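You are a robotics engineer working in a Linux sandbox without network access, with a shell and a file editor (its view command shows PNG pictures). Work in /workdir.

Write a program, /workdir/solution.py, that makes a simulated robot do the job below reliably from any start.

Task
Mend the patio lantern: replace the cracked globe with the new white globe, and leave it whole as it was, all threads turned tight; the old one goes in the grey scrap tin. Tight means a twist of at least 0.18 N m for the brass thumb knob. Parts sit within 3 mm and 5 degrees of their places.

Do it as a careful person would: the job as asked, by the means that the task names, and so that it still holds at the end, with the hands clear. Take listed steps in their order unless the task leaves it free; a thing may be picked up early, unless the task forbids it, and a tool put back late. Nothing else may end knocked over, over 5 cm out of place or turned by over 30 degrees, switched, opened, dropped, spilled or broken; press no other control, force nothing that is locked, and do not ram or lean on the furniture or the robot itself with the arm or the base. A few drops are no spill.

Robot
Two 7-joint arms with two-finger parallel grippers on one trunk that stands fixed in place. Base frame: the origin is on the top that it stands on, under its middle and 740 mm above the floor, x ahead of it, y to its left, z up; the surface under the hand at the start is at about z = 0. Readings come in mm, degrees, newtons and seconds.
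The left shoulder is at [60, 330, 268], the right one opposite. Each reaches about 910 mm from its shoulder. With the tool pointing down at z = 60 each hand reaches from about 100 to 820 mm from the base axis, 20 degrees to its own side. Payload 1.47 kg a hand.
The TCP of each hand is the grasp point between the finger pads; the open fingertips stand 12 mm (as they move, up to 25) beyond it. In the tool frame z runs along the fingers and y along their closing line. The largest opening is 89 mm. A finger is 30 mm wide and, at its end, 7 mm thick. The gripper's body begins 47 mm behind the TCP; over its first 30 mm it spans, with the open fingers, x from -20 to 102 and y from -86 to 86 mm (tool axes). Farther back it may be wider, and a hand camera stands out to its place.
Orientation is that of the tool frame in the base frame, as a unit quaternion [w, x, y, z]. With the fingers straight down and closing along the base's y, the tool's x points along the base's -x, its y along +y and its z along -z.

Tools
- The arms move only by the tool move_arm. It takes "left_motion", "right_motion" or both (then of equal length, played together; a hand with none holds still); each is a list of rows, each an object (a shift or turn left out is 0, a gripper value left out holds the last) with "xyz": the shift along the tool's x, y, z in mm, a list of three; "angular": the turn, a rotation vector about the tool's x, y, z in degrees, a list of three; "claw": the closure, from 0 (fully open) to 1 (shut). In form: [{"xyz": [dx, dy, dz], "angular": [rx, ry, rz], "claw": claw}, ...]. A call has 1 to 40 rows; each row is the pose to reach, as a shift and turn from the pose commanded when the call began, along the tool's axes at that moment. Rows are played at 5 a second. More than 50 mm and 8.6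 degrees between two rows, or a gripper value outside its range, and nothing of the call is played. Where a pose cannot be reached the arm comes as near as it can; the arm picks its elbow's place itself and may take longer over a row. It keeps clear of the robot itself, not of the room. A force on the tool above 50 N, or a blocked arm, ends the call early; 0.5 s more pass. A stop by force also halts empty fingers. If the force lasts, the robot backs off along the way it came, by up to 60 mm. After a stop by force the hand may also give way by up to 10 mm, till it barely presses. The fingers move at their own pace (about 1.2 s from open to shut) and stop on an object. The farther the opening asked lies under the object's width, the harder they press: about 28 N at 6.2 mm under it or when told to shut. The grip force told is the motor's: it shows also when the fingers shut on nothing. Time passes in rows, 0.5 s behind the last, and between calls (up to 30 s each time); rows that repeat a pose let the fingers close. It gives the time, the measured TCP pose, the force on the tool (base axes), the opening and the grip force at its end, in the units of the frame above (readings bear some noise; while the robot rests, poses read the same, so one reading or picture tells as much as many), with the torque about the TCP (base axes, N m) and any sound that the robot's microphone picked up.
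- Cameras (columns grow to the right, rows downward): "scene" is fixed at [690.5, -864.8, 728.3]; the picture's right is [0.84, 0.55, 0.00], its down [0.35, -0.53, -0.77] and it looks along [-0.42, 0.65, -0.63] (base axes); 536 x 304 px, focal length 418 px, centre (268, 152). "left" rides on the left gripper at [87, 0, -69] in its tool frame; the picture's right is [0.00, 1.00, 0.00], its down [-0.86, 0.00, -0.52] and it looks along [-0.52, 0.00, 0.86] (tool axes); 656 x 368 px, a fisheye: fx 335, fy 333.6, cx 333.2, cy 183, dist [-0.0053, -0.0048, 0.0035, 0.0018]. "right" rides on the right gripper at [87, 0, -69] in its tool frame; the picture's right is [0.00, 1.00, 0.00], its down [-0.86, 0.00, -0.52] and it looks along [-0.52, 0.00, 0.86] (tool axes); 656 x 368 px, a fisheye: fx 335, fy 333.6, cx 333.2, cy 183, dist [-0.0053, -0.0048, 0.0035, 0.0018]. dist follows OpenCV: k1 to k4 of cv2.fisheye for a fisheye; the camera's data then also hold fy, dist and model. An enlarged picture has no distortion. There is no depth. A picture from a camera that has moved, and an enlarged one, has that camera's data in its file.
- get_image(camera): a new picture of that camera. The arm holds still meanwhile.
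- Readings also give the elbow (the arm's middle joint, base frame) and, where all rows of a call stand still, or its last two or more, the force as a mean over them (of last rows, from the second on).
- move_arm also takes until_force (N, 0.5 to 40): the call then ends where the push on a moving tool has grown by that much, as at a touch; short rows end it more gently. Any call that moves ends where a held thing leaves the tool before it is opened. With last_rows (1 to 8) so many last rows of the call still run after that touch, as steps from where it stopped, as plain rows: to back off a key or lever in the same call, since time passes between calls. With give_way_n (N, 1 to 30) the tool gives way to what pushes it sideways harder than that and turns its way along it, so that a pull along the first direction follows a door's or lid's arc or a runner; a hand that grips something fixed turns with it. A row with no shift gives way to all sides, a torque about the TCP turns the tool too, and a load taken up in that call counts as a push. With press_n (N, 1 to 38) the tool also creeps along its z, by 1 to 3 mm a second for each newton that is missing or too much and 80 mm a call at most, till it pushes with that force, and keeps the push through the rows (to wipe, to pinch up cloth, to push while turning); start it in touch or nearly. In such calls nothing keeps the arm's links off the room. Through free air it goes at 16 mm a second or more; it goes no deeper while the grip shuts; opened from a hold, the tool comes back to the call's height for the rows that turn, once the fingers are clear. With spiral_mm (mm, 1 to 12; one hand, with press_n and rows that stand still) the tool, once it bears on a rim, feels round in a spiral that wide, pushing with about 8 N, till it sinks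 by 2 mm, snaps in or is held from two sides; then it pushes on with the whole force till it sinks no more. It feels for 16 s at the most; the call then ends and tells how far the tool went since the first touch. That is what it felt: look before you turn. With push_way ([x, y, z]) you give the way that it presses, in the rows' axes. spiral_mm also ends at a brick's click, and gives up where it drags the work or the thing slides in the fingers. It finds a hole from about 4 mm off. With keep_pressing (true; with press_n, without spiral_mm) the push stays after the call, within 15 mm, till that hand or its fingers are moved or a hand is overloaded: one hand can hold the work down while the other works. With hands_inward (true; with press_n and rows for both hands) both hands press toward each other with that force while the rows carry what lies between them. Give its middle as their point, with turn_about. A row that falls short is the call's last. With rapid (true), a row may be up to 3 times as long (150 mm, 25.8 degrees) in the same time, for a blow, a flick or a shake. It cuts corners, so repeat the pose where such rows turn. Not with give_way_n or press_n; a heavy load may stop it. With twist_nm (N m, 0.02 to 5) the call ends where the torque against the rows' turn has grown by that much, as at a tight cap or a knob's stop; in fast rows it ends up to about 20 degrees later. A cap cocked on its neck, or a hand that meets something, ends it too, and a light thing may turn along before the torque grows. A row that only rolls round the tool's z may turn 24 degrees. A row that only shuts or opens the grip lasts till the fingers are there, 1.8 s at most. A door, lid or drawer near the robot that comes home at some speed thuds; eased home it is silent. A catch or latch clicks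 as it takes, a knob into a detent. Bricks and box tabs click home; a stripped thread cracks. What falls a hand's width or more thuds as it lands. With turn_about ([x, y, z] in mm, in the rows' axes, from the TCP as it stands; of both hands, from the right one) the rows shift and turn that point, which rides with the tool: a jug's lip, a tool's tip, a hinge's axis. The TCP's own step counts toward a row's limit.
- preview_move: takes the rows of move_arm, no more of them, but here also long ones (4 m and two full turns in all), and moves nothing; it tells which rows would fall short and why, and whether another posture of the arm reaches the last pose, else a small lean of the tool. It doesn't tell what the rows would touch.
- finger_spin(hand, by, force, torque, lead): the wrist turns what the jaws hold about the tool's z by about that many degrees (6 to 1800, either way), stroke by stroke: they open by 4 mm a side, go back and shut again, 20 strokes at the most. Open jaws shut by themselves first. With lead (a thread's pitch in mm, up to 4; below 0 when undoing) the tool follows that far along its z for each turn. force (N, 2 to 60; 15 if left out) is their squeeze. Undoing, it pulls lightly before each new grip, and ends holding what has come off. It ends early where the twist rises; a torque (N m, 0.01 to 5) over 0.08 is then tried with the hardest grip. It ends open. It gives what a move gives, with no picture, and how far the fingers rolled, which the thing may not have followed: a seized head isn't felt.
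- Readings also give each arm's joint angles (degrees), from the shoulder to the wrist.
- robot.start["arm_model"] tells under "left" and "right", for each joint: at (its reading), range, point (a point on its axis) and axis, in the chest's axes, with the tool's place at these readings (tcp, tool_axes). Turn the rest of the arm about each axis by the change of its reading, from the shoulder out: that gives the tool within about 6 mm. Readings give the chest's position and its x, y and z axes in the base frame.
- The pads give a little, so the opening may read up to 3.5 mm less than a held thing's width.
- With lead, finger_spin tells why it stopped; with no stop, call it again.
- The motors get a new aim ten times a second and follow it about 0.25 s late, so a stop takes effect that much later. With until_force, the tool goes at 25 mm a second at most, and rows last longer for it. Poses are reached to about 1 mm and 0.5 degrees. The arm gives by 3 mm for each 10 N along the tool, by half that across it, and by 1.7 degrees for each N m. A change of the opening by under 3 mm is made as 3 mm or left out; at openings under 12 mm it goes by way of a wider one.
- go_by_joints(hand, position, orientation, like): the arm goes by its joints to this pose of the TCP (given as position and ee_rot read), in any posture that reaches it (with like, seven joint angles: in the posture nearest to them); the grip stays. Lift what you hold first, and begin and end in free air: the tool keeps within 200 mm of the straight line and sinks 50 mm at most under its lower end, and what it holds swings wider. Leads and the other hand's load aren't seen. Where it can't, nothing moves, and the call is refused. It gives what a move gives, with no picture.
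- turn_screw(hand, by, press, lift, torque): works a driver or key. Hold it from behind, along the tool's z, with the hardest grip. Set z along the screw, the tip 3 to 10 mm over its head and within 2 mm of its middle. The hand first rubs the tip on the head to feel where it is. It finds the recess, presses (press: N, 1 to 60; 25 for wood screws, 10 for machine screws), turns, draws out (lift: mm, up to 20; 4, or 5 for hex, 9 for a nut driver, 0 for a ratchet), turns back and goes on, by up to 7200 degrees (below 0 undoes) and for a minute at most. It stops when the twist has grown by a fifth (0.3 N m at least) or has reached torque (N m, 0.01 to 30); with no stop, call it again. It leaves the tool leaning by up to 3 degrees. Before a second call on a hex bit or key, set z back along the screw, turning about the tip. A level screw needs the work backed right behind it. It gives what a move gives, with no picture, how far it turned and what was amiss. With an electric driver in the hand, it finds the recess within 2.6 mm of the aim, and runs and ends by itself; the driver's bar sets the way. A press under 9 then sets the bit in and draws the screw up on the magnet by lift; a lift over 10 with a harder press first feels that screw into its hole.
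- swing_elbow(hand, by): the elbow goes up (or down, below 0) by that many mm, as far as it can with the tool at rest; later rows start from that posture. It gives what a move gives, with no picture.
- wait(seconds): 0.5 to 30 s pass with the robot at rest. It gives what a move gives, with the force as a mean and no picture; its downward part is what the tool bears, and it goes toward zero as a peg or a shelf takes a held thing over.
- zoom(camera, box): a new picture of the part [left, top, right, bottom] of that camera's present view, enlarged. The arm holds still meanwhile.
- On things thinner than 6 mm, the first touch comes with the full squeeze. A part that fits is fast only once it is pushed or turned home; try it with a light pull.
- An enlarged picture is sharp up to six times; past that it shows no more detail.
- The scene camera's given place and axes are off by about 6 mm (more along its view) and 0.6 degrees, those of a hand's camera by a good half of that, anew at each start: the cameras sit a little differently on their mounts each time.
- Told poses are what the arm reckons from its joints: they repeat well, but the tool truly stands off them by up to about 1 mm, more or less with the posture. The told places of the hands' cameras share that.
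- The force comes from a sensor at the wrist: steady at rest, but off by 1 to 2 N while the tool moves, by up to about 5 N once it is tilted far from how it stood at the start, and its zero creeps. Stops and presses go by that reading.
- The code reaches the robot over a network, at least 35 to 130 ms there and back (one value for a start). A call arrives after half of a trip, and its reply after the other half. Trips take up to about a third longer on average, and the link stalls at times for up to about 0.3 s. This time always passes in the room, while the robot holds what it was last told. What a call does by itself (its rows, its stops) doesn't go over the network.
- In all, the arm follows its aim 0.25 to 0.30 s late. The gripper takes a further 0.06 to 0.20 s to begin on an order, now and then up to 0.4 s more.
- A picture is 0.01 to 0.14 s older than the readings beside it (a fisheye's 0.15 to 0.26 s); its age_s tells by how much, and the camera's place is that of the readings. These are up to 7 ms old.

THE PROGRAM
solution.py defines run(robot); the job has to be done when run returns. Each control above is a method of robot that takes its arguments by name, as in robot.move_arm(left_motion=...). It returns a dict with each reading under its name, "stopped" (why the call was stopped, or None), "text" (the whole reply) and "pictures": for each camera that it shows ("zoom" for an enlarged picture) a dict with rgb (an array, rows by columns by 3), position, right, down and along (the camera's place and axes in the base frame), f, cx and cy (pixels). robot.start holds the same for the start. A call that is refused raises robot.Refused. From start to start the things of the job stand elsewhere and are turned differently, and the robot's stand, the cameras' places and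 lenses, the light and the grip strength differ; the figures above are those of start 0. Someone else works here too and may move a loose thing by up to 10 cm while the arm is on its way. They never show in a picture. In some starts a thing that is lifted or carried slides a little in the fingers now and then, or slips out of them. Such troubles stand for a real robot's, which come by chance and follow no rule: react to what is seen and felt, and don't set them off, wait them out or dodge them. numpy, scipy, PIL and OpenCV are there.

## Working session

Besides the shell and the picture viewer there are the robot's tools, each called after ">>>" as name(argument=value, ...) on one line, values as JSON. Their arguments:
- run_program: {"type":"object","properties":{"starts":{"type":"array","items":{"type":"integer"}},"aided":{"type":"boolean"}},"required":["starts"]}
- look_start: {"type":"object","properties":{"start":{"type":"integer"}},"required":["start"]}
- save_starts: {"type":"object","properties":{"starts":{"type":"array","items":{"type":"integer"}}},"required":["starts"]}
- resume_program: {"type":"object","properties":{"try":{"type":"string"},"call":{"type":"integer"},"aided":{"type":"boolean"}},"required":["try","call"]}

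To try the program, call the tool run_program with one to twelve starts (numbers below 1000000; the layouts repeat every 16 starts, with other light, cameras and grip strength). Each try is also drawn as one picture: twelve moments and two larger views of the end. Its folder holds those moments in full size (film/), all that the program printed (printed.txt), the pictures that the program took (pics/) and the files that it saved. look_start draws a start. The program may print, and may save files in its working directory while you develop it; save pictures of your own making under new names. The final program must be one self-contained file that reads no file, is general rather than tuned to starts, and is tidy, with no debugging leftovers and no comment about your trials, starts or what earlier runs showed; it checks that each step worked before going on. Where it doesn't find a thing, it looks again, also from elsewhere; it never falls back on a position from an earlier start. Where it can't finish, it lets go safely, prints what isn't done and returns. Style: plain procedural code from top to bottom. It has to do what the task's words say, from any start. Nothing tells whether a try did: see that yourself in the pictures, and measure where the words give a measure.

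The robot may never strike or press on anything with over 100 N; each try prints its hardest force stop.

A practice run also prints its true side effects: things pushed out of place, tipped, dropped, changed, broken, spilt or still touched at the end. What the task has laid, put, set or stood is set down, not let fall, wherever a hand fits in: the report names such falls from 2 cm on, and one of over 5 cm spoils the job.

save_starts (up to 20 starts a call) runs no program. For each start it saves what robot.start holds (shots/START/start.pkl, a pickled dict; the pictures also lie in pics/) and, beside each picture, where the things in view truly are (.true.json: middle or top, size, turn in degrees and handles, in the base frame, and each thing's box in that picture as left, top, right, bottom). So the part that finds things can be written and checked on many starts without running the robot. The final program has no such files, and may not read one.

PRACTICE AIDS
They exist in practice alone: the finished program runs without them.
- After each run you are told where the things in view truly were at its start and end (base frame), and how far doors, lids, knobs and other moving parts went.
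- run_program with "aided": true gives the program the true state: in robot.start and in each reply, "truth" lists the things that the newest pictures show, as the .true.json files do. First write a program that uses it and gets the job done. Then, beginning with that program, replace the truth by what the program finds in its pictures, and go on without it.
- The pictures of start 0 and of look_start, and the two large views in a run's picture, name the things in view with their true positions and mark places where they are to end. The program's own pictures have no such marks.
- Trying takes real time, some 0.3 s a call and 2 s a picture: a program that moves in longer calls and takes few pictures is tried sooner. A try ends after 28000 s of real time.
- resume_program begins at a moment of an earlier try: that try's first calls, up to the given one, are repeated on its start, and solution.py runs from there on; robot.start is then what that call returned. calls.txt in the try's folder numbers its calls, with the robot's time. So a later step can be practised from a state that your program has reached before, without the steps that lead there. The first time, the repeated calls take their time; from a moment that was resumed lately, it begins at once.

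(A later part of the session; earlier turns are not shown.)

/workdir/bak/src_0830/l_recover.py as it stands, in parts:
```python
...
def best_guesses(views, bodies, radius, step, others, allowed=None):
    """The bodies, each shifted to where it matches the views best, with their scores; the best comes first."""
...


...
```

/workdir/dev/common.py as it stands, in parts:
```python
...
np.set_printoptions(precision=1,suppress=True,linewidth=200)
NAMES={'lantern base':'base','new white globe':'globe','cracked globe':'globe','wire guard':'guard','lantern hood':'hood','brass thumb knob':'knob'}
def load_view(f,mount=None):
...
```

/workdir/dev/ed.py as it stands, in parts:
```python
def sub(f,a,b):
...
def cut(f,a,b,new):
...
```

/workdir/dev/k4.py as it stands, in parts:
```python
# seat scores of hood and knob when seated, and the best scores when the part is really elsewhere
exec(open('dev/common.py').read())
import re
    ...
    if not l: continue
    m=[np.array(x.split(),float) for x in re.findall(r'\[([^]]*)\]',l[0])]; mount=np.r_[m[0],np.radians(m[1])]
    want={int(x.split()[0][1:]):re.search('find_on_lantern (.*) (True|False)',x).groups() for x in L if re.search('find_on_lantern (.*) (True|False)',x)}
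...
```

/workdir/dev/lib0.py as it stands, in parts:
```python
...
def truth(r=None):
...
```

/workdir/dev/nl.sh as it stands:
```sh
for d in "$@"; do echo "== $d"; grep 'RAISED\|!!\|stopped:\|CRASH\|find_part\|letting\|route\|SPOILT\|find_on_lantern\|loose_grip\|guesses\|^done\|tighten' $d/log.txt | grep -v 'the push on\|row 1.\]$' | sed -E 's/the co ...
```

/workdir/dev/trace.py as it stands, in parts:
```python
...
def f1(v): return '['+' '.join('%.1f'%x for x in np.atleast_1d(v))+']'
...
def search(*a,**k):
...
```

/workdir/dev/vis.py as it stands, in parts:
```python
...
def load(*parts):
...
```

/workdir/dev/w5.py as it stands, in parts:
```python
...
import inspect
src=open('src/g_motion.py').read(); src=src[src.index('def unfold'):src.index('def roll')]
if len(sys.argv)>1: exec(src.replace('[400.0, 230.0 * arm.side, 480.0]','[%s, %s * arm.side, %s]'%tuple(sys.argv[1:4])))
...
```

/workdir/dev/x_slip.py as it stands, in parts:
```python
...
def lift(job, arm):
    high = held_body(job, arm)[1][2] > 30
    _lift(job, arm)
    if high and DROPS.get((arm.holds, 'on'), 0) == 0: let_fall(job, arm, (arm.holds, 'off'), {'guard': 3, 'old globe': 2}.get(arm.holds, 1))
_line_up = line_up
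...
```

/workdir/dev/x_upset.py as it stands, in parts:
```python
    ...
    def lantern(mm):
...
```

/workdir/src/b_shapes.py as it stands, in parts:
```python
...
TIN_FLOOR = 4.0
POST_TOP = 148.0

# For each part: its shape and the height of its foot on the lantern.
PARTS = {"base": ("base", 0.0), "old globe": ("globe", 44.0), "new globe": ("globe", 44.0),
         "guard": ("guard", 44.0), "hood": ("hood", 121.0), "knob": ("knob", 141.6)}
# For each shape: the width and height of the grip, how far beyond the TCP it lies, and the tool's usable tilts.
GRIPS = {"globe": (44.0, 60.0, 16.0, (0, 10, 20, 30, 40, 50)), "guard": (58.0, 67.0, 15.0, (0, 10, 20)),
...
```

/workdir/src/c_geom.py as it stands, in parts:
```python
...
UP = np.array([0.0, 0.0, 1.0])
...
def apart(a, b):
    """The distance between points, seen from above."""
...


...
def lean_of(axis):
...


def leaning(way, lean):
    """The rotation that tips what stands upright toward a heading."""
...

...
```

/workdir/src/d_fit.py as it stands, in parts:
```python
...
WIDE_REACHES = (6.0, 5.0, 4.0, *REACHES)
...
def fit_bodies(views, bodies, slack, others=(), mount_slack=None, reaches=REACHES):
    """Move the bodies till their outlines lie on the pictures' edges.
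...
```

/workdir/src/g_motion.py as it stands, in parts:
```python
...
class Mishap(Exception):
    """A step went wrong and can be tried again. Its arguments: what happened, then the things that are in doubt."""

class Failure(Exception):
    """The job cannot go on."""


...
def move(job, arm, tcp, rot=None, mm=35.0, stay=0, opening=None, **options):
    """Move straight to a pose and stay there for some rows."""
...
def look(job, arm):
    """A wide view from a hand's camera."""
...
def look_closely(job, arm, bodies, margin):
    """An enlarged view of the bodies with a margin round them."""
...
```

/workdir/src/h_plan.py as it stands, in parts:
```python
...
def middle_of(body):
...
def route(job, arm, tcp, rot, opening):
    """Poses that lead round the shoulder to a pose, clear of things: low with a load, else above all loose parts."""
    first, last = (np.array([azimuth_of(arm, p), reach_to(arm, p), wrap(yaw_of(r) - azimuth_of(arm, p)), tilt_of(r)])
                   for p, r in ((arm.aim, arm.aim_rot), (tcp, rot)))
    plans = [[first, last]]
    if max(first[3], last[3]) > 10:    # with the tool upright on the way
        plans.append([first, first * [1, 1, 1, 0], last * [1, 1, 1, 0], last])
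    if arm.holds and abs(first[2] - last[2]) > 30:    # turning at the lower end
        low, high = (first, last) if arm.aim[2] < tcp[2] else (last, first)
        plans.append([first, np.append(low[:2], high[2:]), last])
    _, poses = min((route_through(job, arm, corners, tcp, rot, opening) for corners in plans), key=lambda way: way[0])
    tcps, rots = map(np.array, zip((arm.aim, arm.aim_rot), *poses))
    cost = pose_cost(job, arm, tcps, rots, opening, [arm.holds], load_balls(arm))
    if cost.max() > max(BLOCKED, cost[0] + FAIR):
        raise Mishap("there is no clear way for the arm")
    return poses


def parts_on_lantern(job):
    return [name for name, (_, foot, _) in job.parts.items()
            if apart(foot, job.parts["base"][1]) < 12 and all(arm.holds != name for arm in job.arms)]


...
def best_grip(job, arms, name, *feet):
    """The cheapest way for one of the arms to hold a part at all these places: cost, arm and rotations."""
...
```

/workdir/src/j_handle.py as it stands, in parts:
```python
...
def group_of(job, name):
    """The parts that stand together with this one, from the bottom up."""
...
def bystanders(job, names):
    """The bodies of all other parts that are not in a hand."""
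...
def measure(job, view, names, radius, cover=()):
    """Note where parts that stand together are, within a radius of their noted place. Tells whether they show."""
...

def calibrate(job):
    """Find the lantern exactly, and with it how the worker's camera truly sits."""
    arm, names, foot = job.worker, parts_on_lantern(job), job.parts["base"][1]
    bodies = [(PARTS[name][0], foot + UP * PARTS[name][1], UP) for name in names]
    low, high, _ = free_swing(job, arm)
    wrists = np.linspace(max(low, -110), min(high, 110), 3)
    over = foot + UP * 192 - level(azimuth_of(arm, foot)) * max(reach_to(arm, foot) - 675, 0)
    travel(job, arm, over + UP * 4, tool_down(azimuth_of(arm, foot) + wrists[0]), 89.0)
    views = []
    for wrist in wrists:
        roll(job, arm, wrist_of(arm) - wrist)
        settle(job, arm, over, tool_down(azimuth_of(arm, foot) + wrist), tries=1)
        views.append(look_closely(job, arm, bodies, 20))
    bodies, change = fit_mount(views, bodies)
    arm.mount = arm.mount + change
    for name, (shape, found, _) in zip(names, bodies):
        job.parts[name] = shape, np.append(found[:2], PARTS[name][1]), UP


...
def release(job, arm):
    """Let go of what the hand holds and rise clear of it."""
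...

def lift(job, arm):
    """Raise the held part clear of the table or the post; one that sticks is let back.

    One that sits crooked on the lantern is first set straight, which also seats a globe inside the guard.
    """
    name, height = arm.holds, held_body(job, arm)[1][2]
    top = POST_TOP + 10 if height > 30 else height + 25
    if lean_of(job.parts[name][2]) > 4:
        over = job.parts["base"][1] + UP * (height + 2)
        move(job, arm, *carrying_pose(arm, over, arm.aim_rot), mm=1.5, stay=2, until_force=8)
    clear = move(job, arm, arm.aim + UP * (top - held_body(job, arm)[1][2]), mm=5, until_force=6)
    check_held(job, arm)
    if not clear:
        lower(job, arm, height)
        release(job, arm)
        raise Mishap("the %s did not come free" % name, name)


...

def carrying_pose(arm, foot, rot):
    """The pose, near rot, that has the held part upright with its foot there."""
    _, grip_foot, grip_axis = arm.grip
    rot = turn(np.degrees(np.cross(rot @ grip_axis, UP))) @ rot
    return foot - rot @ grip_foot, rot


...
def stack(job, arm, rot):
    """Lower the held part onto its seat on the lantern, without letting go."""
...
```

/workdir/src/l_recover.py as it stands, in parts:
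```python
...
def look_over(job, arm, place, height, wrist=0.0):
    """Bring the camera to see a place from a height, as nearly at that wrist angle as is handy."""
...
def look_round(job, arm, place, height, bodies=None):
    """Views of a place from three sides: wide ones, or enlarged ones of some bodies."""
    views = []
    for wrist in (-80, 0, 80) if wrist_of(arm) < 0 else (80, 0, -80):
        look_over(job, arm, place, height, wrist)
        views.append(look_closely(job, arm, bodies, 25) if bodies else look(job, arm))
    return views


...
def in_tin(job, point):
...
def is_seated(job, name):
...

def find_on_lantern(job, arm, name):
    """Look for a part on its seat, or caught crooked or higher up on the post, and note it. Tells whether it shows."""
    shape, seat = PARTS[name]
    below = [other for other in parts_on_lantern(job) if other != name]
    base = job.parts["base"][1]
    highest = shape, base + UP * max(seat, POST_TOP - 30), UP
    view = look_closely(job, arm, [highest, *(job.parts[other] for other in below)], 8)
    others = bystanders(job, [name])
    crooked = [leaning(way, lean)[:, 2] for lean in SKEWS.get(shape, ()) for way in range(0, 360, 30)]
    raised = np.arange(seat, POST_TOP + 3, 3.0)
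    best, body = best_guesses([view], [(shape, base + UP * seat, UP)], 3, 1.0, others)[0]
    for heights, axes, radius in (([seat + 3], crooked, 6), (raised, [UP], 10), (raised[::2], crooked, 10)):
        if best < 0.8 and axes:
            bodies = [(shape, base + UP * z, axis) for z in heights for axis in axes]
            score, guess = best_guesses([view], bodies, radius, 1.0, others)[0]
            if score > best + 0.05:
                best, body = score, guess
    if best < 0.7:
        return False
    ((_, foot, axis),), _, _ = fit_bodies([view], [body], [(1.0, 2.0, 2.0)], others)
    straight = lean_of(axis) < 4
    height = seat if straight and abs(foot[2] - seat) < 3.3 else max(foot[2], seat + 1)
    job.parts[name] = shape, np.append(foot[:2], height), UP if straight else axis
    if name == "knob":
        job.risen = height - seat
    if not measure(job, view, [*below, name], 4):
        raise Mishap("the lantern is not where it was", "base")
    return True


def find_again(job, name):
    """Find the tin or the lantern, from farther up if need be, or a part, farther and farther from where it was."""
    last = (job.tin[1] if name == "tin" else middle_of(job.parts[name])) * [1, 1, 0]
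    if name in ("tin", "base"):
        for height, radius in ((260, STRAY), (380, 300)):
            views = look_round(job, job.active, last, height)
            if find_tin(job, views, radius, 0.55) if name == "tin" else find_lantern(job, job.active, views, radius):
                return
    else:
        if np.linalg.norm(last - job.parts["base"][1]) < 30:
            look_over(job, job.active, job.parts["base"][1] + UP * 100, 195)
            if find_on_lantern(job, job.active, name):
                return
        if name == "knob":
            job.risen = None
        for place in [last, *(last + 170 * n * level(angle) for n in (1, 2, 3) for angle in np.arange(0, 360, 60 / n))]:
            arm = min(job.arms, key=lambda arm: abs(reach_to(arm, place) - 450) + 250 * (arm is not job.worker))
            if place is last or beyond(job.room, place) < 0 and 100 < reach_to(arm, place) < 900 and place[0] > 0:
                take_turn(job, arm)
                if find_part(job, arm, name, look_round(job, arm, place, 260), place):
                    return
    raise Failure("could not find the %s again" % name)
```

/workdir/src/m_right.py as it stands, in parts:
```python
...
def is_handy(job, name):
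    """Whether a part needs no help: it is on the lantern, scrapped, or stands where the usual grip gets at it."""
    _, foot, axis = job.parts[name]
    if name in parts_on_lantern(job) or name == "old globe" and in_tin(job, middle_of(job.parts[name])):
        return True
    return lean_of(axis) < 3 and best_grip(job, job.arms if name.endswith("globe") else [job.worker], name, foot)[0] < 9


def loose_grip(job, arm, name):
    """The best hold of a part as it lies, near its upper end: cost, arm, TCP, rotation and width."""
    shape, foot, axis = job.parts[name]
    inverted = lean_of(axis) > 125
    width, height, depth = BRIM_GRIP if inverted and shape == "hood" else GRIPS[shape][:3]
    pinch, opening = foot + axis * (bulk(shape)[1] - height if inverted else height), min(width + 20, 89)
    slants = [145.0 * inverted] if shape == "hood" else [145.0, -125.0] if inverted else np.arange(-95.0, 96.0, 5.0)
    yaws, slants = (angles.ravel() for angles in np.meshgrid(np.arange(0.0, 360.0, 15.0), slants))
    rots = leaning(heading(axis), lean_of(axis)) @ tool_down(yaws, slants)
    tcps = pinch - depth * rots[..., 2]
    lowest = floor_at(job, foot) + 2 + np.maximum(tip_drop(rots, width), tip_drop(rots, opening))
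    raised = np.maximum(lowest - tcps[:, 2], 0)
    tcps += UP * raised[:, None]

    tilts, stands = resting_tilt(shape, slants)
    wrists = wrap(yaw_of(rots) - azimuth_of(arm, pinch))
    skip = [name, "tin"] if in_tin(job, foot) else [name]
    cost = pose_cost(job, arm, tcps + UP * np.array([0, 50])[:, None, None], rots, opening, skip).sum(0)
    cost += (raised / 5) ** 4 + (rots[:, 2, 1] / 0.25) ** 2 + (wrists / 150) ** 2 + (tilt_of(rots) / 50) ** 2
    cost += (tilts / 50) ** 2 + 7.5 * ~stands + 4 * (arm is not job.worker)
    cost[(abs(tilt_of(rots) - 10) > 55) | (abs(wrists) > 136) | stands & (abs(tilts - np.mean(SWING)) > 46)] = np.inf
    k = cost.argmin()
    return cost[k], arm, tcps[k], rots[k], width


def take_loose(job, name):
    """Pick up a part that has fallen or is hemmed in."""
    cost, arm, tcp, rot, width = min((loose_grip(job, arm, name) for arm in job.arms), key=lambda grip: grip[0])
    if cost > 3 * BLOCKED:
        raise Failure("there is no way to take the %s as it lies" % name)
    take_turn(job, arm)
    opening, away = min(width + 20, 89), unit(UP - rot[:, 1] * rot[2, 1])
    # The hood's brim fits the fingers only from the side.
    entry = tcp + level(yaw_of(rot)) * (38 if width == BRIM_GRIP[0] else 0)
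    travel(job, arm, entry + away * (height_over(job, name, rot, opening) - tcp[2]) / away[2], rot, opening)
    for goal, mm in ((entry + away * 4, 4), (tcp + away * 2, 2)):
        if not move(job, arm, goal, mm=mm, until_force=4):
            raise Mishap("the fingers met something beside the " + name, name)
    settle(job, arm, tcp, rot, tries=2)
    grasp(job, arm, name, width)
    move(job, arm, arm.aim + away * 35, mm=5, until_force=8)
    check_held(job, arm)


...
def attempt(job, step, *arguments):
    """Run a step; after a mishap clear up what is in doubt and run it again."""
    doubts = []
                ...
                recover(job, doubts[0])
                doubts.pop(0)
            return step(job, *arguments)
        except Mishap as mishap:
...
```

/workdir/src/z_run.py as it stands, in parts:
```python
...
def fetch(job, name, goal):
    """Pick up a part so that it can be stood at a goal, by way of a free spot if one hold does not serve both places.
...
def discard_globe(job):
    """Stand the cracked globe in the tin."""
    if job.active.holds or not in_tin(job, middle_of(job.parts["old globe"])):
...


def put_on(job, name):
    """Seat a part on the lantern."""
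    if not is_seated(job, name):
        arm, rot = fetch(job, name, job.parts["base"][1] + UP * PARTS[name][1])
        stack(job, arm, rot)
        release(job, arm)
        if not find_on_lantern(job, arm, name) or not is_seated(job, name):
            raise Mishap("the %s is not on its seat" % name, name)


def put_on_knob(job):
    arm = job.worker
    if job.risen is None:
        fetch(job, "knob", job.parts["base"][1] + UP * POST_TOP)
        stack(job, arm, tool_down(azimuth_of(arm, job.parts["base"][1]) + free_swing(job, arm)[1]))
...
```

View /workdir/dev/m.png

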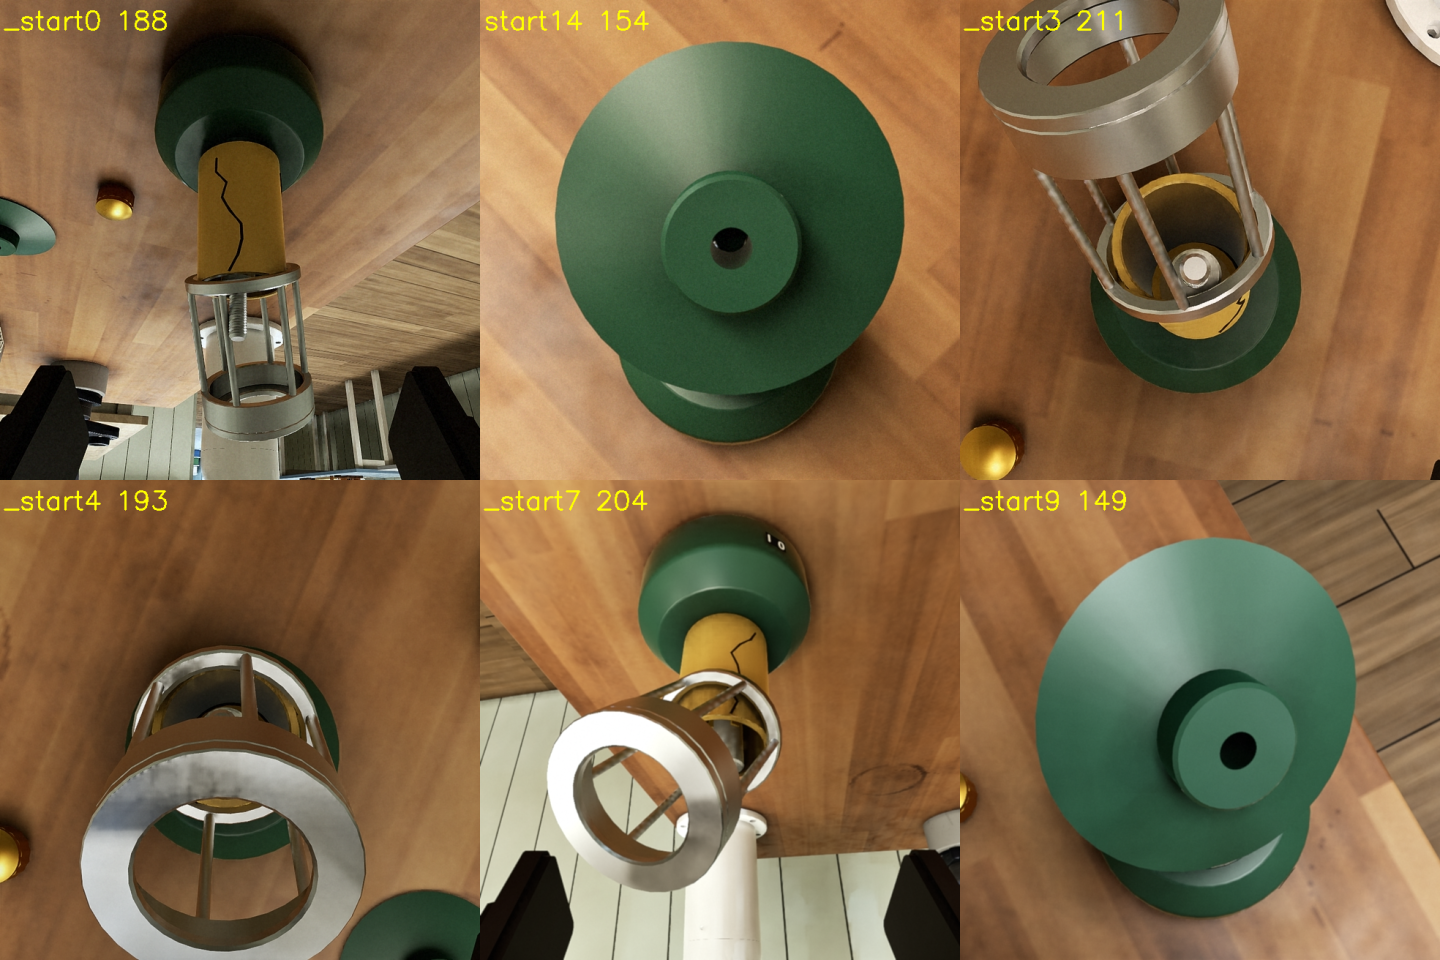

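```bash
cd /workdir && python3 - <<'E'
exec(open('/workdir/dev/ed.py').read())
# the usual pick and lift go back to their simpler form
old=open('/workdir/bak/src_0900/j_handle.py').read()
cut('src/j_handle.py','def lift(job, arm)','def carrying_pose',old[old.index('def lift(job, arm)'):old.index('def carrying_pose')])
cut('src/b_shapes.py','SKEWS =','PITCH','''# For each shape: heights of its foot and leans at which it can get caught on the lantern.
PERCHES = {"globe": ((47, 4), (47, 8), (47, 12), (51, 0)),
           "guard": ((47, 4), (47, 8), (47, 12), (51, 0), (114, 0), (110, 12), (106, 25), (106, 35), (106, 45)),
           "hood": (*((z, 0) for z in range(125, 150, 4)), (146, 12), (144, 25), (144, 35), (144, 45)),
           "knob": ((145, 0), (148, 0))}
''')
cut('src/l_recover.py','def find_on_lantern','def find_again','''def fit_perched_part(views, shape, base, others):
    """How a part is caught on the lantern, and the share of its outline that shows there."""
    bodies = [(shape, base + UP * z, leaning(way, lean)[:, 2]) for z, lean in PERCHES[shape]
              for way in np.linspace(0, 360, min(3 * lean + 1, 24), endpoint=False)]
    fits = [fit_bodies(views, [body], [(4.0, 4.0, 6.0)], others, reaches=WIDE_REACHES)
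            for _, body in best_guesses(views, bodies, 18, 2.0, others)[:4]]
    return max(((share, body) for (body,), (share,), _ in fits), key=lambda fit: fit[0])


def find_on_lantern(job, arm, name):
    """Look for a part on its seat, or else caught on the post, and note it there. Tells whether it shows."""
    shape, seat = PARTS[name]
    below, others = [other for other in parts_on_lantern(job) if other != name], bystanders(job, [name])
    base = job.parts["base"][1]
    span = [(shape, base + UP * max(seat, POST_TOP - 30), UP), *(job.parts[other] for other in below)]
    views = [look_closely(job, arm, span, 8)]
    score, body = best_guesses(views, [(shape, base + UP * seat, UP)], 3, 1.0, others)[0]
    if score > 0.8:
        (body,), _, _ = fit_bodies(views, [body], [(1.0, 2.0, 2.0)], others)
    else:
        views += look_round(job, arm, base + UP * 120, 260, span)
        share, body = fit_perched_part(views, shape, base, others)
        if share < 0.5 or apart(body[1], base) > ON_POST:
            return False
    _, foot, axis = body
    straight = lean_of(axis) < 4
    height = seat if straight and abs(foot[2] - seat) < 3.3 else max(foot[2], seat + 1)
    job.parts[name] = shape, np.append(foot[:2], height), UP if straight else axis
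    if name == "knob":
        job.risen = height - seat
    if straight and not measure(job, views[0], [*below, name], 4):
        raise Mishap("the lantern is not where it was", "base")
    return True


''')
sub('src/b_shapes.py','POST_TOP = 148.0\n','POST_TOP = 148.0\nON_POST = 25.0                    # a part whose foot is this near the post is on the lantern\n')
sub('src/h_plan.py','job.parts["base"][1]) < 12 and','job.parts["base"][1]) < ON_POST and')
sub('src/l_recover.py','''            look_over(job, job.active, job.parts["base"][1] + UP * 100, 195)
''','''            look_over(job, job.active, job.parts["base"][1] + UP * 100, 230)
''')
sub('src/g_motion.py','''class Failure(''','''class NoWay(Mishap):
    """The arm cannot get to a pose."""


class Failure(''')
sub('src/h_plan.py','raise Mishap("there is no clear way','raise NoWay("there is no clear way')
sub('src/l_recover.py','''    """Views of a place from three sides: wide''','''    """Views of a place from up to three sides: wide''')
sub('src/l_recover.py','''        look_over(job, arm, place, height, wrist)
        views.append(look_closely(job, arm, bodies, 25) if bodies else look(job, arm))''','''        with suppress(NoWay):
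            look_over(job, arm, place, height, wrist)
            views.append(look_closely(job, arm, bodies, 25) if bodies else look(job, arm))''')
sub('src/m_right.py','''    """Whether a part needs no help: it is on the lantern, scrapped, or stands where the usual grip gets at it."""
    _, foot, axis = job.parts[name]
    if name in parts_on_lantern(job) or name == "old globe" and in_tin(job, middle_of(job.parts[name])):
        return True
    return lean_of(axis) < 3 and best_grip(job, job.arms if name.endswith("globe") else [job.worker], name, foot)[0] < 9
''','''    """Whether a part needs no help: it is scrapped, or upright on the lantern or where the usual grip gets at it."""
    _, foot, axis = job.parts[name]
    if name == "old globe" and in_tin(job, middle_of(job.parts[name])):
        return True
    arms = job.arms if name.endswith("globe") else [job.worker]
    return lean_of(axis) < 3 and (name in parts_on_lantern(job) or best_grip(job, arms, name, foot)[0] < 9)
''')
sub('src/m_right.py','skip = [name, "tin"] if in_tin(job, foot) else [name]','skip = [name, "tin"] if in_tin(job, foot) else group_of(job, name)')
sub('src/m_right.py','''    """Pick up a part that has fallen or is hemmed in."""
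''','''    """Pick up a part that has fallen, is caught on the lantern or is hemmed in."""
    rise = POST_TOP + 30 - job.parts[name][1][2] if name in parts_on_lantern(job) else 35
''')
sub('src/m_right.py','''    move(job, arm, arm.aim + away * 35, mm=5, until_force=8)
''','''    move(job, arm, arm.aim + (UP if rise != 35 else away) * rise, mm=5, until_force=8)
''')
sub('src/m_right.py','''                doubts.pop(0)
''','''                # A part that has fallen off the lantern may have upset the one that is now on top.
                if doubts.pop(0) not in ("tin", *parts_on_lantern(job)):
                    doubts += parts_on_lantern(job)[1:][-1:]
''')
sub('src/z_run.py','''    """Seat a part on the lantern."""
    if not is_seated(job, name):
        arm, rot = fetch(job, name, job.parts["base"][1] + UP * PARTS[name][1])
        stack(job, arm, rot)
        release(job, arm)
        if not find_on_lantern(job, arm, name) or not is_seated(job, name):
            raise Mishap("the %s is not on its seat" % name, name)


def put_on_knob(job):
    arm = job.worker
    if job.risen is None:
''','''    """Seat a part on the lantern, and first any below it that had to come off again."""
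    for name in STACK[:STACK.index(last) + 1]:
        if not is_seated(job, name):
            arm, rot = fetch(job, name, job.parts["base"][1] + UP * PARTS[name][1])
            stack(job, arm, rot)
            release(job, arm)
            if not find_on_lantern(job, arm, name) or not is_seated(job, name):
                raise Mishap("the %s is not on its seat" % name, name)


def put_on_knob(job):
    arm = job.worker
    if job.risen is None:
        put_on(job, "hood")
''')
sub('src/z_run.py','def put_on(job, name)','def put_on(job, last)')
sub('src/b_shapes.py','# For each shape: the width','STACK = ("new globe", "guard", "hood")\n# For each shape: the width')
E
cat > dev/k5.py <<'E'
# the perch fit on logged views: the first close view and the three wide ones after it
exec(open('dev/common.py').read())
import re
TN={'base':'lantern base','new globe':'new white globe','old globe':'cracked globe','guard':'wire guard','hood':'lantern hood','knob':'brass thumb knob'}
for d in sys.argv[1:]:
    L=open(d+'/log.txt').read().split('\n'); l=[x for x in L if ' calibrate ' in x and 'RAISED' not in x]
    m=[np.array(x.split(),float) for x in re.findall(r'\[([^]]*)\]',l[0])]; mount=np.r_[m[0],np.radians(m[1])]
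    want={int(x.split()[0][1:]):re.search('find_on_lantern (.*) False',x).group(1) for x in L if re.search('find_on_lantern (.*) False',x)}
    F=sorted(glob.glob(d+'/v*.pkl'))[:70]
    for i,f in enumerate(F):
        z=pickle.load(open(f,'rb'))
        if z['call'] not in want: continue
        name=want[z['call']]; V=[load_view(g,mount) for g in F[i:i+4]]; v=V[0]; base=np.r_[v.truth['lantern base']['centre'][:2],0.]; sh,seat=PARTS[name]
        order=['base','globe','guard','hood','knob']; others=[(s,base+UP*z,UP) for s,z in zip(order,(0,44,44,121))][:order.index(sh)]
        t=time.time(); share,b=fit_perched_part(V,sh,base,others); T=V[-1].truth[TN[name]]
        print(d[5:],name,'share %.2f'%share,'foot',b[1]-base,'lean %.1f/%s'%(lean_of(b[2]),T['tilt']),'err',middle_of(b)-T['centre'],'%.0fs'%(time.time()-t))
E
python3 dev/k5.py runs/030_start0 runs/031_*
```

```text
030_start0 guard share 0.63 foot [ 2.7  3.4 46.3] lean 6.9/7 err [ 0.  -0.1 -1.5] 28s
031_start0 guard share 0.53 foot [-12.3   0.9 107. ] lean 36.9/38 err [-1.4 -0.9 -1. ] 27s
031_start14 hood share 0.66 foot [  1.1   1.4 142.2] lean 29.7/30 err [ 0.2  0.8 -0.6] 16s
031_start3 hood share 0.24 foot [  4.   -8.7 123.2] lean 2.6/0 err [ 86.5 -61.7 122.7] 17s
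031_start3 guard share 0.50 foot [  8.8  -9.  106.7] lean 35.8/38 err [ 1.2 -0.   0.1] 27s
031_start4 guard share 0.69 foot [ -0.4   0.8 104.5] lean 27.3/27 err [-0.8  0.2 -0.1] 28s
031_start7 hood share 0.21 foot [  9.1  -0.2 124.8] lean 2.7/0 err [-265.4   19.8  124.3] 16s
031_start7 guard share 0.56 foot [ 10.    3.7 108.5] lean 43.2/43 err [ 0.5  1.3 -0.1] 27s
031_start9 hood share 0.67 foot [ -1.9  -0.2 143.5] lean 43.5/44 err [-0.1 -0.6 -0.9] 16s
```

```bash
cd /workdir && python3 - <<'E'
exec(open('/workdir/dev/ed.py').read())
sub('src/l_recover.py','if share < 0.5 or apart','if share < 0.42 or apart')
sub('src/m_right.py','''    rise = POST_TOP + 30 - job.parts[name][1][2] if name in parts_on_lantern(job) else 35
''','')
sub('src/m_right.py','''    # The hood's brim''','''    rise = UP * (POST_TOP + 30 - job.parts[name][1][2]) if name in parts_on_lantern(job) else away * 35
    # The hood's brim''')
sub('src/m_right.py','arm.aim + (UP if rise != 35 else away) * rise','arm.aim + rise')
open('/workdir/dev/trace.py','a').write('''
_fpp=fit_perched_part
def fit_perched_part(v,*a):
    r=_fpp(v,*a); print('   perch views %d share %.2f foot %s lean %.0f'%(len(v),r[0],f1(r[1][1]-a[1]),lean_of(r[1][2]))); return r
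''')
sub('dev/nl.sh',"SPOILT","SPOILT\\|perch")
sub('dev/x_slip.py',"{'guard': 3, 'old globe': 2}","{'guard': 2, 'old globe': 1}")
E
dev/build.sh dev/trace.py dev/x_slip.py dev/wrap.py
```

```text
1989 solution.py
```

>>> run_program(starts=[0,7,4,3,9,14], aided=true)

```text
start 0: the program ran to its end; ended at 1083 s after 561 calls; force stops 0; side effects: none; picture: runs/032_start0/film.png
truly, at the start (base frame, mm): lantern base middle [411.0, -463.0, 74.0], turned -177.0 degrees; new white globe middle [497.0, -229.0, 35.0], turned -18.0 degrees; wire guard middle [411.0, -463.0, 82.0], turned -177.0 degrees; lantern hood middle [411.0, -463.0, 131.0], turned -177.0 degrees; brass thumb knob middle [411.0, -463.0, 151.0], turned -177.0 degrees; cracked globe middle [411.0, -463.0, 79.0], turned -177.0 degrees; lantern scrap top [226.0, 14.0, 4.0], turned -45.0 degrees; lantern leaflet middle [583.0, -19.0, 133.0], turned -31.0 degrees; grey scrap tin middle [226.0, 14.0, 15.0], turned -45.0 degrees
truly, at the end (base frame, mm): lantern base middle [408.0, -464.0, 74.0], turned -177.0 degrees; new white globe middle [408.0, -464.0, 79.0], turned -52.0 degrees; wire guard middle [409.0, -464.0, 82.0], turned -126.0 degrees; lantern hood middle [409.0, -464.0, 131.0], turned -128.0 degrees; brass thumb knob middle [322.0, -324.0, 10.0], turned 82.0 degrees; cracked globe middle [226.0, 14.0, 39.0], turned -100.0 degrees; lantern scrap top [226.0, 14.0, 4.0], turned -45.0 degrees

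start 7: the program ran to its end; ended at 982 s after 539 calls; force stops 0; side effects: none; picture: runs/032_start7/film.png
truly, at the start (base frame, mm): lantern base middle [437.0, 253.0, 74.0], turned 43.0 degrees; new white globe middle [337.0, 26.0, 35.0], turned 20.0 degrees; wire guard middle [437.0, 253.0, 82.0], turned 43.0 degrees; lantern hood middle [437.0, 253.0, 131.0], turned 43.0 degrees; brass thumb knob middle [437.0, 253.0, 151.0], turned 43.0 degrees; cracked globe middle [437.0, 253.0, 79.0], turned 43.0 degrees; lantern scrap top [800.0, -20.0, 4.0], turned 180.0 degrees; lantern leaflet middle [472.0, -314.0, 133.0], turned -161.0 degrees
truly, at the end (base frame, mm): lantern base middle [436.0, 253.0, 74.0], turned 42.0 degrees; new white globe middle [437.0, 254.0, 79.0], turned 52.0 degrees; wire guard middle [438.0, 253.0, 82.0], turned 58.0 degrees; lantern hood middle [437.0, 253.0, 131.0], turned 70.0 degrees; brass thumb knob middle [436.0, 253.0, 151.0], turned 172.0 degrees; cracked globe middle [800.0, -20.0, 39.0], turned 56.0 degrees; lantern scrap top [800.0, -20.0, 4.0], turned 180.0 degrees

start 4: the program ran to its end; ended at 1274 s after 468 calls; force stops 0; side effects: none; picture: runs/032_start4/film.png
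truly, at the start (base frame, mm): lantern base middle [555.0, -119.0, 74.0], turned -107.0 degrees; new white globe middle [662.0, -231.0, 35.0], turned 7.0 degrees; wire guard middle [555.0, -119.0, 82.0], turned -107.0 degrees; lantern hood middle [555.0, -119.0, 131.0], turned -107.0 degrees; brass thumb knob middle [555.0, -119.0, 151.0], turned -107.0 degrees; cracked globe middle [555.0, -119.0, 79.0], turned -107.0 degrees; lantern scrap top [200.0, 20.0, 4.0], turned 0.0 degrees; lantern leaflet middle [360.0, 325.0, 133.0], turned 12.0 degrees
truly, at the end (base frame, mm): lantern base middle [554.0, -120.0, 74.0], turned -107.0 degrees; new white globe middle [550.0, -119.0, 81.0], turned -10.0 degrees; wire guard middle [589.0, -130.0, 125.0], turned -106.0 degrees; lantern hood middle [490.0, -276.0, 11.0], turned 69.0 degrees; brass thumb knob middle [465.0, -36.0, 10.0], turned 87.0 degrees; cracked globe middle [200.0, 22.0, 39.0], turned -61.0 degrees; lantern scrap top [200.0, 20.0, 4.0], turned 0.0 degrees

start 3: the program ran to its end; ended at 1151 s after 566 calls; force stops 0; side effects: none; picture: runs/032_start3/film.png
truly, at the start (base frame, mm): lantern base middle [172.0, -136.0, 74.0], turned -130.0 degrees; new white globe middle [408.0, -148.0, 35.0], turned -77.0 degrees; wire guard middle [172.0, -136.0, 82.0], turned -130.0 degrees; lantern hood middle [172.0, -136.0, 131.0], turned -130.0 degrees; brass thumb knob middle [172.0, -136.0, 151.0], turned -130.0 degrees; cracked globe middle [172.0, -136.0, 79.0], turned -130.0 degrees; lantern scrap top [370.0, 250.0, 4.0], turned -90.0 degrees; lantern leaflet middle [591.0, -60.0, 133.0], turned -94.0 degrees
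truly, at the end (base frame, mm): lantern base middle [171.0, -135.0, 74.0], turned -130.0 degrees; new white globe middle [171.0, -135.0, 79.0], turned -62.0 degrees; wire guard middle [172.0, -136.0, 82.0], turned -153.0 degrees; lantern hood middle [170.0, -136.0, 131.0], turned 77.0 degrees; brass thumb knob middle [321.0, -181.0, 10.0], turned 144.0 degrees; cracked globe middle [371.0, 251.0, 39.0], turned -65.0 degrees; lantern scrap top [370.0, 250.0, 4.0], turned -90.0 degrees

start 9: the program ran to its end; ended at 1115 s after 410 calls; force stops 0; side effects: none; picture: runs/032_start9/film.png
truly, at the start (base frame, mm): lantern base middle [568.0, -305.0, 74.0], turned -63.0 degrees; new white globe middle [726.0, -52.0, 35.0], turned 1.0 degrees; wire guard middle [568.0, -305.0, 82.0], turned -63.0 degrees; lantern hood middle [568.0, -305.0, 131.0], turned -63.0 degrees; brass thumb knob middle [568.0, -305.0, 151.0], turned -63.0 degrees; cracked globe middle [568.0, -305.0, 79.0], turned -63.0 degrees; lantern scrap top [300.0, 20.0, 4.0], turned 0.0 degrees; grey scrap tin middle [300.0, 20.0, 15.0], turned 0.0 degrees
truly, at the end (base frame, mm):

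start 14: the program ran to its end; ended at 1337 s after 467 calls; force stops 0; side effects: none; picture: runs/032_start14/film.png
truly, at the start (base frame, mm): lantern base middle [536.0, 217.0, 74.0], turned 82.0 degrees; new white globe middle [402.0, -103.0, 35.0], turned -41.0 degrees; wire guard middle [536.0, 217.0, 82.0], turned 82.0 degrees; lantern hood middle [536.0, 217.0, 131.0], turned 82.0 degrees; brass thumb knob middle [536.0, 217.0, 151.0], turned 82.0 degrees; cracked globe middle [536.0, 217.0, 79.0], turned 82.0 degrees; lantern scrap top [800.0, -20.0, 4.0], turned 180.0 degrees; lantern leaflet middle [680.0, -275.0, 133.0], turned -171.0 degrees
truly, at the end (base frame, mm): lantern base middle [536.0, 216.0, 74.0], turned 82.0 degrees; new white globe middle [535.0, 215.0, 80.0], turned 54.0 degrees; wire guard middle [566.0, 238.0, 127.0], turned 79.0 degrees; lantern hood middle [411.0, 337.0, 11.0], turned -104.0 degrees; brass thumb knob middle [393.0, 252.0, 10.0], turned -116.0 degrees; cracked globe middle [799.0, -21.0, 39.0], turned 108.0 degrees; lantern scrap top [800.0, -20.0, 4.0], turned 180.0 degrees
```

```bash
cd /workdir && W=120 sh dev/nl.sh runs/032_* | grep -v 'guesses\|find_part False\|slipped out\|loose_grip.*cost [0-9][0-9][0-9]' | sed -E 's/find_on_lantern/fol/; s/True (z[0-9]+) [a-z ]* err/T \1 err/; s/False z[0-9]+ [a-z ]* err.*tilt/F tilt/' | grep -v 'fol.* T z\(121\|44\|141\) err.*tilt 0.0/0'
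```

```text
== runs/032_start0
SPOILT hood off off 3 tilt 0.2
   perch views 4 share 0.86 foot [3 -0 145] lean 45
#151 fol hood T z145 err[-0 0 0] tilt 44.7/45
#151 loose_grip hood right cost 0 [434 -472 170] tilt -45 roll 0.00
SPOILT guard off off 5 tilt 0.2
   perch views 4 share 0.61 foot [-3 2 103] lean 22
#188 fol guard T z103 err[-1 0 0] tilt 21.6/20
#188 loose_grip guard left cost 15 [424 -461 174] tilt 54 roll 0.26
#188 loose_grip guard right cost 0 [428 -475 180] tilt -12 roll 0.00
SPOILT old globe off off 1 tilt 4.8
   !! 213 401 ['heard: thud']
SPOILT new globe on off 1 tilt 4.1
   !! 244 452 ['heard: thud']
#252 hover_over RAISED Mishap('the guard is not where it was', 'guard', 'guard')
#266 find_part True sh0.89 [-0 0 1] guard err[-0 -0 -0] tilt 0.1/0
SPOILT guard on off 5 tilt 1.0
   perch views 4 share 0.66 foot [-2 -0 106] lean 21
#290 fol guard T z106 err[-2 -0 0] tilt 21.5/21
#290 loose_grip guard left cost 9 [425 -450 178] tilt 44 roll 0.32
#290 loose_grip guard right cost 0 [432 -460 183] tilt -11 roll 0.00
#344 stack RAISED Mishap('the guard does not go onto its seat', 'guard')
SPOILT hood on off 2 tilt 3.7
SPOILT knob on off 3 tilt 0.4
   perch views 4 share 0.89 foot [-5 4 145] lean 25
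#409 fol knob T z145 err[-1 -0 -0] tilt 24.6/25
#409 loose_grip knob left cost 12 [398 -444 167] tilt -42 roll 0.40
#409 loose_grip knob right cost 0 [395 -454 172] tilt 15 roll -0.00
#430 grasp RAISED Mishap('the fingers missed the knob', 'knob')
   perch views 4 share 0.47 foot [8 -4 145] lean 3
#440 fol knob T z145 err[95 -143 144] tilt 0.0/0
#445 grasp RAISED Mishap('the fingers missed the knob', 'knob')
   perch views 4 share 0.46 foot [9 -4 146] lean 2
#455 fol knob T z146 err[95 -143 145] tilt 0.0/0
#460 grasp RAISED Mishap('the fingers missed the knob', 'knob')
   perch views 4 share 0.48 foot [8 -4 145] lean 3
#470 fol knob T z145 err[94 -143 145] tilt 0.0/0
#475 grasp RAISED Mishap('the fingers missed the knob', 'knob')
   perch views 4 share 0.48 foot [8 -3 146] lean 3
#485 fol knob T z146 err[96 -144 145] tilt 0.0/0
#492 grasp RAISED Mishap('the fingers missed the knob', 'knob')
   perch views 4 share 0.47 foot [8 -4 144] lean 2
#507 grasp RAISED Mishap('the fingers missed the knob', 'knob')
   perch views 4 share 0.48 foot [8 -2 145] lean 3
#517 fol knob T z145 err[96 -143 145] tilt 0.0/0
#524 grasp RAISED Mishap('the fingers missed the knob', 'knob')
   perch views 4 share 0.48 foot [8 -3 146] lean 2
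#534 fol knob T z146 err[96 -144 145] tilt 0.0/0
#539 grasp RAISED Mishap('the fingers missed the knob', 'knob')
   perch views 4 share 0.47 foot [8 -4 144] lean 2
#554 grasp RAISED Mishap('the fingers missed the knob', 'knob')
stopped: the fingers missed the knob. Not done: tighten the knob
== runs/032_start14
SPOILT hood off off 5 tilt 1.5
   perch views 4 share 0.22 foot [8 -1 122] lean 6
#169 fol hood F tilt 1.6/0
#237 find_part True sh1.01 [0 -0 1] hood err[-0 0 -0] tilt 0.0/0
SPOILT guard off off 3 tilt 4.0
   perch views 4 share 0.71 foot [-1 -1 104] lean 22
#259 fol guard T z104 err[0 0 0] tilt 22.1/21
#259 loose_grip guard left cost 0 [561 224 181] tilt -12 roll 0.00
#259 loose_grip guard right cost 30 [548 227 176] tilt 46 roll 0.19
SPOILT old globe off off 2 tilt 1.4
   !! 284 625 ['heard: thud']
SPOILT new globe on off 3 tilt 6.0
   !! 314 683 ['heard: thud']
SPOILT guard on off 5 tilt 3.4
   perch views 4 share 0.30 foot [-6 4 46] lean 8
#342 fol guard F tilt 3.6/55
#464 find_again RAISED Failure('dev: search cut short')
stopped: dev: search cut short. Not done: put on the guard; put on the hood; tighten the knob
== runs/032_start3
SPOILT hood off off 2 tilt 2.9
SPOILT guard off off 5 tilt 5.8
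   perch views 4 share 0.70 foot [9 0 108] lean 35
#184 fol guard T z108 err[-0 -0 0] tilt 34.9/35
#184 loose_grip guard left cost 0 [223 -134 177] tilt -20 roll 0.00
#184 loose_grip guard right cost 28 [205 -131 170] tilt 61 roll 0.15
SPOILT old globe off off 3 tilt 5.6
SPOILT new globe on off 3 tilt 0.5
   !! 239 420 ['heard: thud']
SPOILT guard on off 3 tilt 2.1
SPOILT hood on off 3 tilt 5.4
   perch views 4 share 0.22 foot [3 -8 122] lean 5
#283 fol hood F tilt 5.8/180
#341 find_part True sh0.85 [0 -0 -1] hood err[-0 -0 -3] tilt 177.7/180
#341 loose_grip hood left cost 21 [65 76 22] tilt -34 roll 0.03
#341 loose_grip hood right cost 76 [65 73 22] tilt -33 roll 0.01
#367 find_part True sh1.05 [0 -0 1] hood err[-0 -0 -0] tilt 0.1/0
SPOILT knob on off 5 tilt 4.3
   perch views 4 share 0.87 foot [5 -3 145] lean 19
#408 fol knob T z145 err[0 -0 -0] tilt 19.4/22
#408 loose_grip knob left cost 0 [181 -142 173] tilt -9 roll 0.00
#408 loose_grip knob right cost 12 [190 -142 168] tilt -44 roll -0.24
#430 grasp RAISED Mishap('the fingers missed the knob', 'knob')
   perch views 4 share 0.48 foot [0 -10 145] lean 4
#440 fol knob T z145 err[-147 33 145] tilt 0.0/0
#446 grasp RAISED Mishap('the fingers missed the knob', 'knob')
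   perch views 4 share 0.47 foot [0 -10 145] lean 3
#456 fol knob T z145 err[-148 33 145] tilt 0.0/0
#463 grasp RAISED Mishap('the fingers missed the knob', 'knob')
   perch views 4 share 0.47 foot [1 -10 146] lean 3
#473 fol knob T z146 err[-148 33 145] tilt 0.0/0
#479 grasp RAISED Mishap('the fingers missed the knob', 'knob')
   perch views 4 share 0.48 foot [0 -9 145] lean 3
#489 fol knob T z145 err[-148 34 144] tilt 0.0/0
#494 grasp RAISED Mishap('the fingers missed the knob', 'knob')
   perch views 4 share 0.47 foot [1 -10 145] lean 3
#504 fol knob T z145 err[-148 34 145] tilt 0.0/0
#511 grasp RAISED Mishap('the fingers missed the knob', 'knob')
   perch views 4 share 0.46 foot [1 -9 145] lean 2
#521 fol knob T z145 err[-148 34 144] tilt 0.0/0
#527 grasp RAISED Mishap('the fingers missed the knob', 'knob')
   perch views 4 share 0.45 foot [1 -10 145] lean 3
#537 fol knob T z145 err[-148 34 145] tilt 0.0/0
#543 grasp RAISED Mishap('the fingers missed the knob', 'knob')
   perch views 4 share 0.45 foot [1 -9 145] lean 3
#553 fol knob T z145 err[-148 34 145] tilt 0.0/0
#558 grasp RAISED Mishap('the fingers missed the knob', 'knob')
stopped: the fingers missed the knob. Not done: tighten the knob
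== runs/032_start4
SPOILT hood off off 5 tilt 3.0
   perch views 4 share 0.22 foot [11 4 126] lean 2
#153 fol hood F tilt 3.2/180
#183 find_part True sh0.90 [-0 -0 -1] hood err[-0 0 -1] tilt 180.0/180
#183 loose_grip hood left cost 17 [705 -0 23] tilt -35 roll -0.00
#183 loose_grip hood right cost 13 [701 -1 23] tilt -35 roll -0.00
#212 find_part True sh0.69 [0 -0 1] hood err[0 0 -1] tilt 0.1/0
SPOILT guard off off 1 tilt 2.9
   !! 222 447 ['heard: thud']
SPOILT guard off off 4 tilt 3.9
   perch views 4 share 0.70 foot [-3 9 106] lean 33
#248 fol guard T z106 err[-1 0 -0] tilt 32.6/33
#248 loose_grip guard left cost 4 [523 -78 177] tilt 23 roll -0.00
#248 loose_grip guard right cost 0 [524 -79 177] tilt 18 roll -0.00
SPOILT old globe off off 2 tilt 5.3
   !! 274 565 ['heard: thud']
SPOILT new globe on off 3 tilt 3.7
   !! 306 618 ['heard: thud']
SPOILT guard on off 1 tilt 6.7
   perch views 4 share 0.35 foot [1 5 45] lean 7
#335 fol guard F tilt 6.8/57
#462 find_again RAISED Failure('dev: search cut short')
stopped: dev: search cut short. Not done: put on the guard; put on the hood; tighten the knob
== runs/032_start7
SPOILT hood off off 3 tilt 3.3
SPOILT guard off off 5 tilt 0.4
   perch views 4 share 0.61 foot [-8 -4 107] lean 46
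#188 fol guard T z107 err[0 0 -0] tilt 45.7/46
#188 loose_grip guard left cost 0 [383 222 168] tilt 21 roll -0.00
#188 loose_grip guard right cost 11 [379 219 164] tilt -42 roll 0.36
SPOILT old globe off off 4 tilt 3.1
   !! 214 371 ['heard: thud']
SPOILT new globe on off 4 tilt 5.8
   !! 248 434 ['heard: thud']
SPOILT guard on off 4 tilt 6.8
   perch views 4 share 0.43 foot [-3 -10 107] lean 46
#276 fol guard T z107 err[-0 -1 -0] tilt 46.0/47
#276 loose_grip guard left cost 0 [433 187 168] tilt -21 roll 0.00
#276 loose_grip guard right cost 4 [433 187 168] tilt 21 roll -0.00
#337 find_part True sh1.00 [-0 -0 1] hood err[1 0 -0] tilt 0.1/0
SPOILT hood on off 3 tilt 1.2
   perch views 4 share 0.82 foot [-0 0 144] lean 40
#360 fol hood T z144 err[1 -0 0] tilt 39.9/40
#360 loose_grip hood left cost 20 [417 256 170] tilt 40 roll -0.00
#360 loose_grip hood right cost 43 [417 256 170] tilt -36 roll 0.32
#360 route to[417 256 227] n16 cost 5 at 15 ends 0 5.6
SPOILT knob on off 2 tilt 3.8
#408 fol knob T z145 err[0 0 -0] tilt 0.0/0
#512 tighten True 0.23
done
== runs/032_start9
#146 find_part True sh0.94 [0 0 1] knob err[0 -0 -0] tilt 0.0/174
SPOILT hood off off 3 tilt 3.7
SPOILT guard off off 4 tilt 2.5
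   perch views 4 share 0.61 foot [-0 -0 104] lean 27
#198 fol guard T z104 err[-15 6 55] tilt 27.0/0
#198 loose_grip guard left cost 4 [526 -294 176] tilt 32 roll -0.00
#198 loose_grip guard right cost 0 [531 -296 178] tilt 12 roll -0.00
SPOILT old globe off off 5 tilt 2.4
   !! 223 396 ['heard: thud']
SPOILT new globe on off 1 tilt 0.1
   !! 254 449 ['heard: thud']
SPOILT guard on off 5 tilt 3.5
   perch views 4 share 0.24 foot [7 8 47] lean 8
#282 fol guard F tilt 3.8/0
#407 find_again RAISED Failure('dev: search cut short')
stopped: dev: search cut short. Not done: put on the guard; put on the hood; tighten the knob
```

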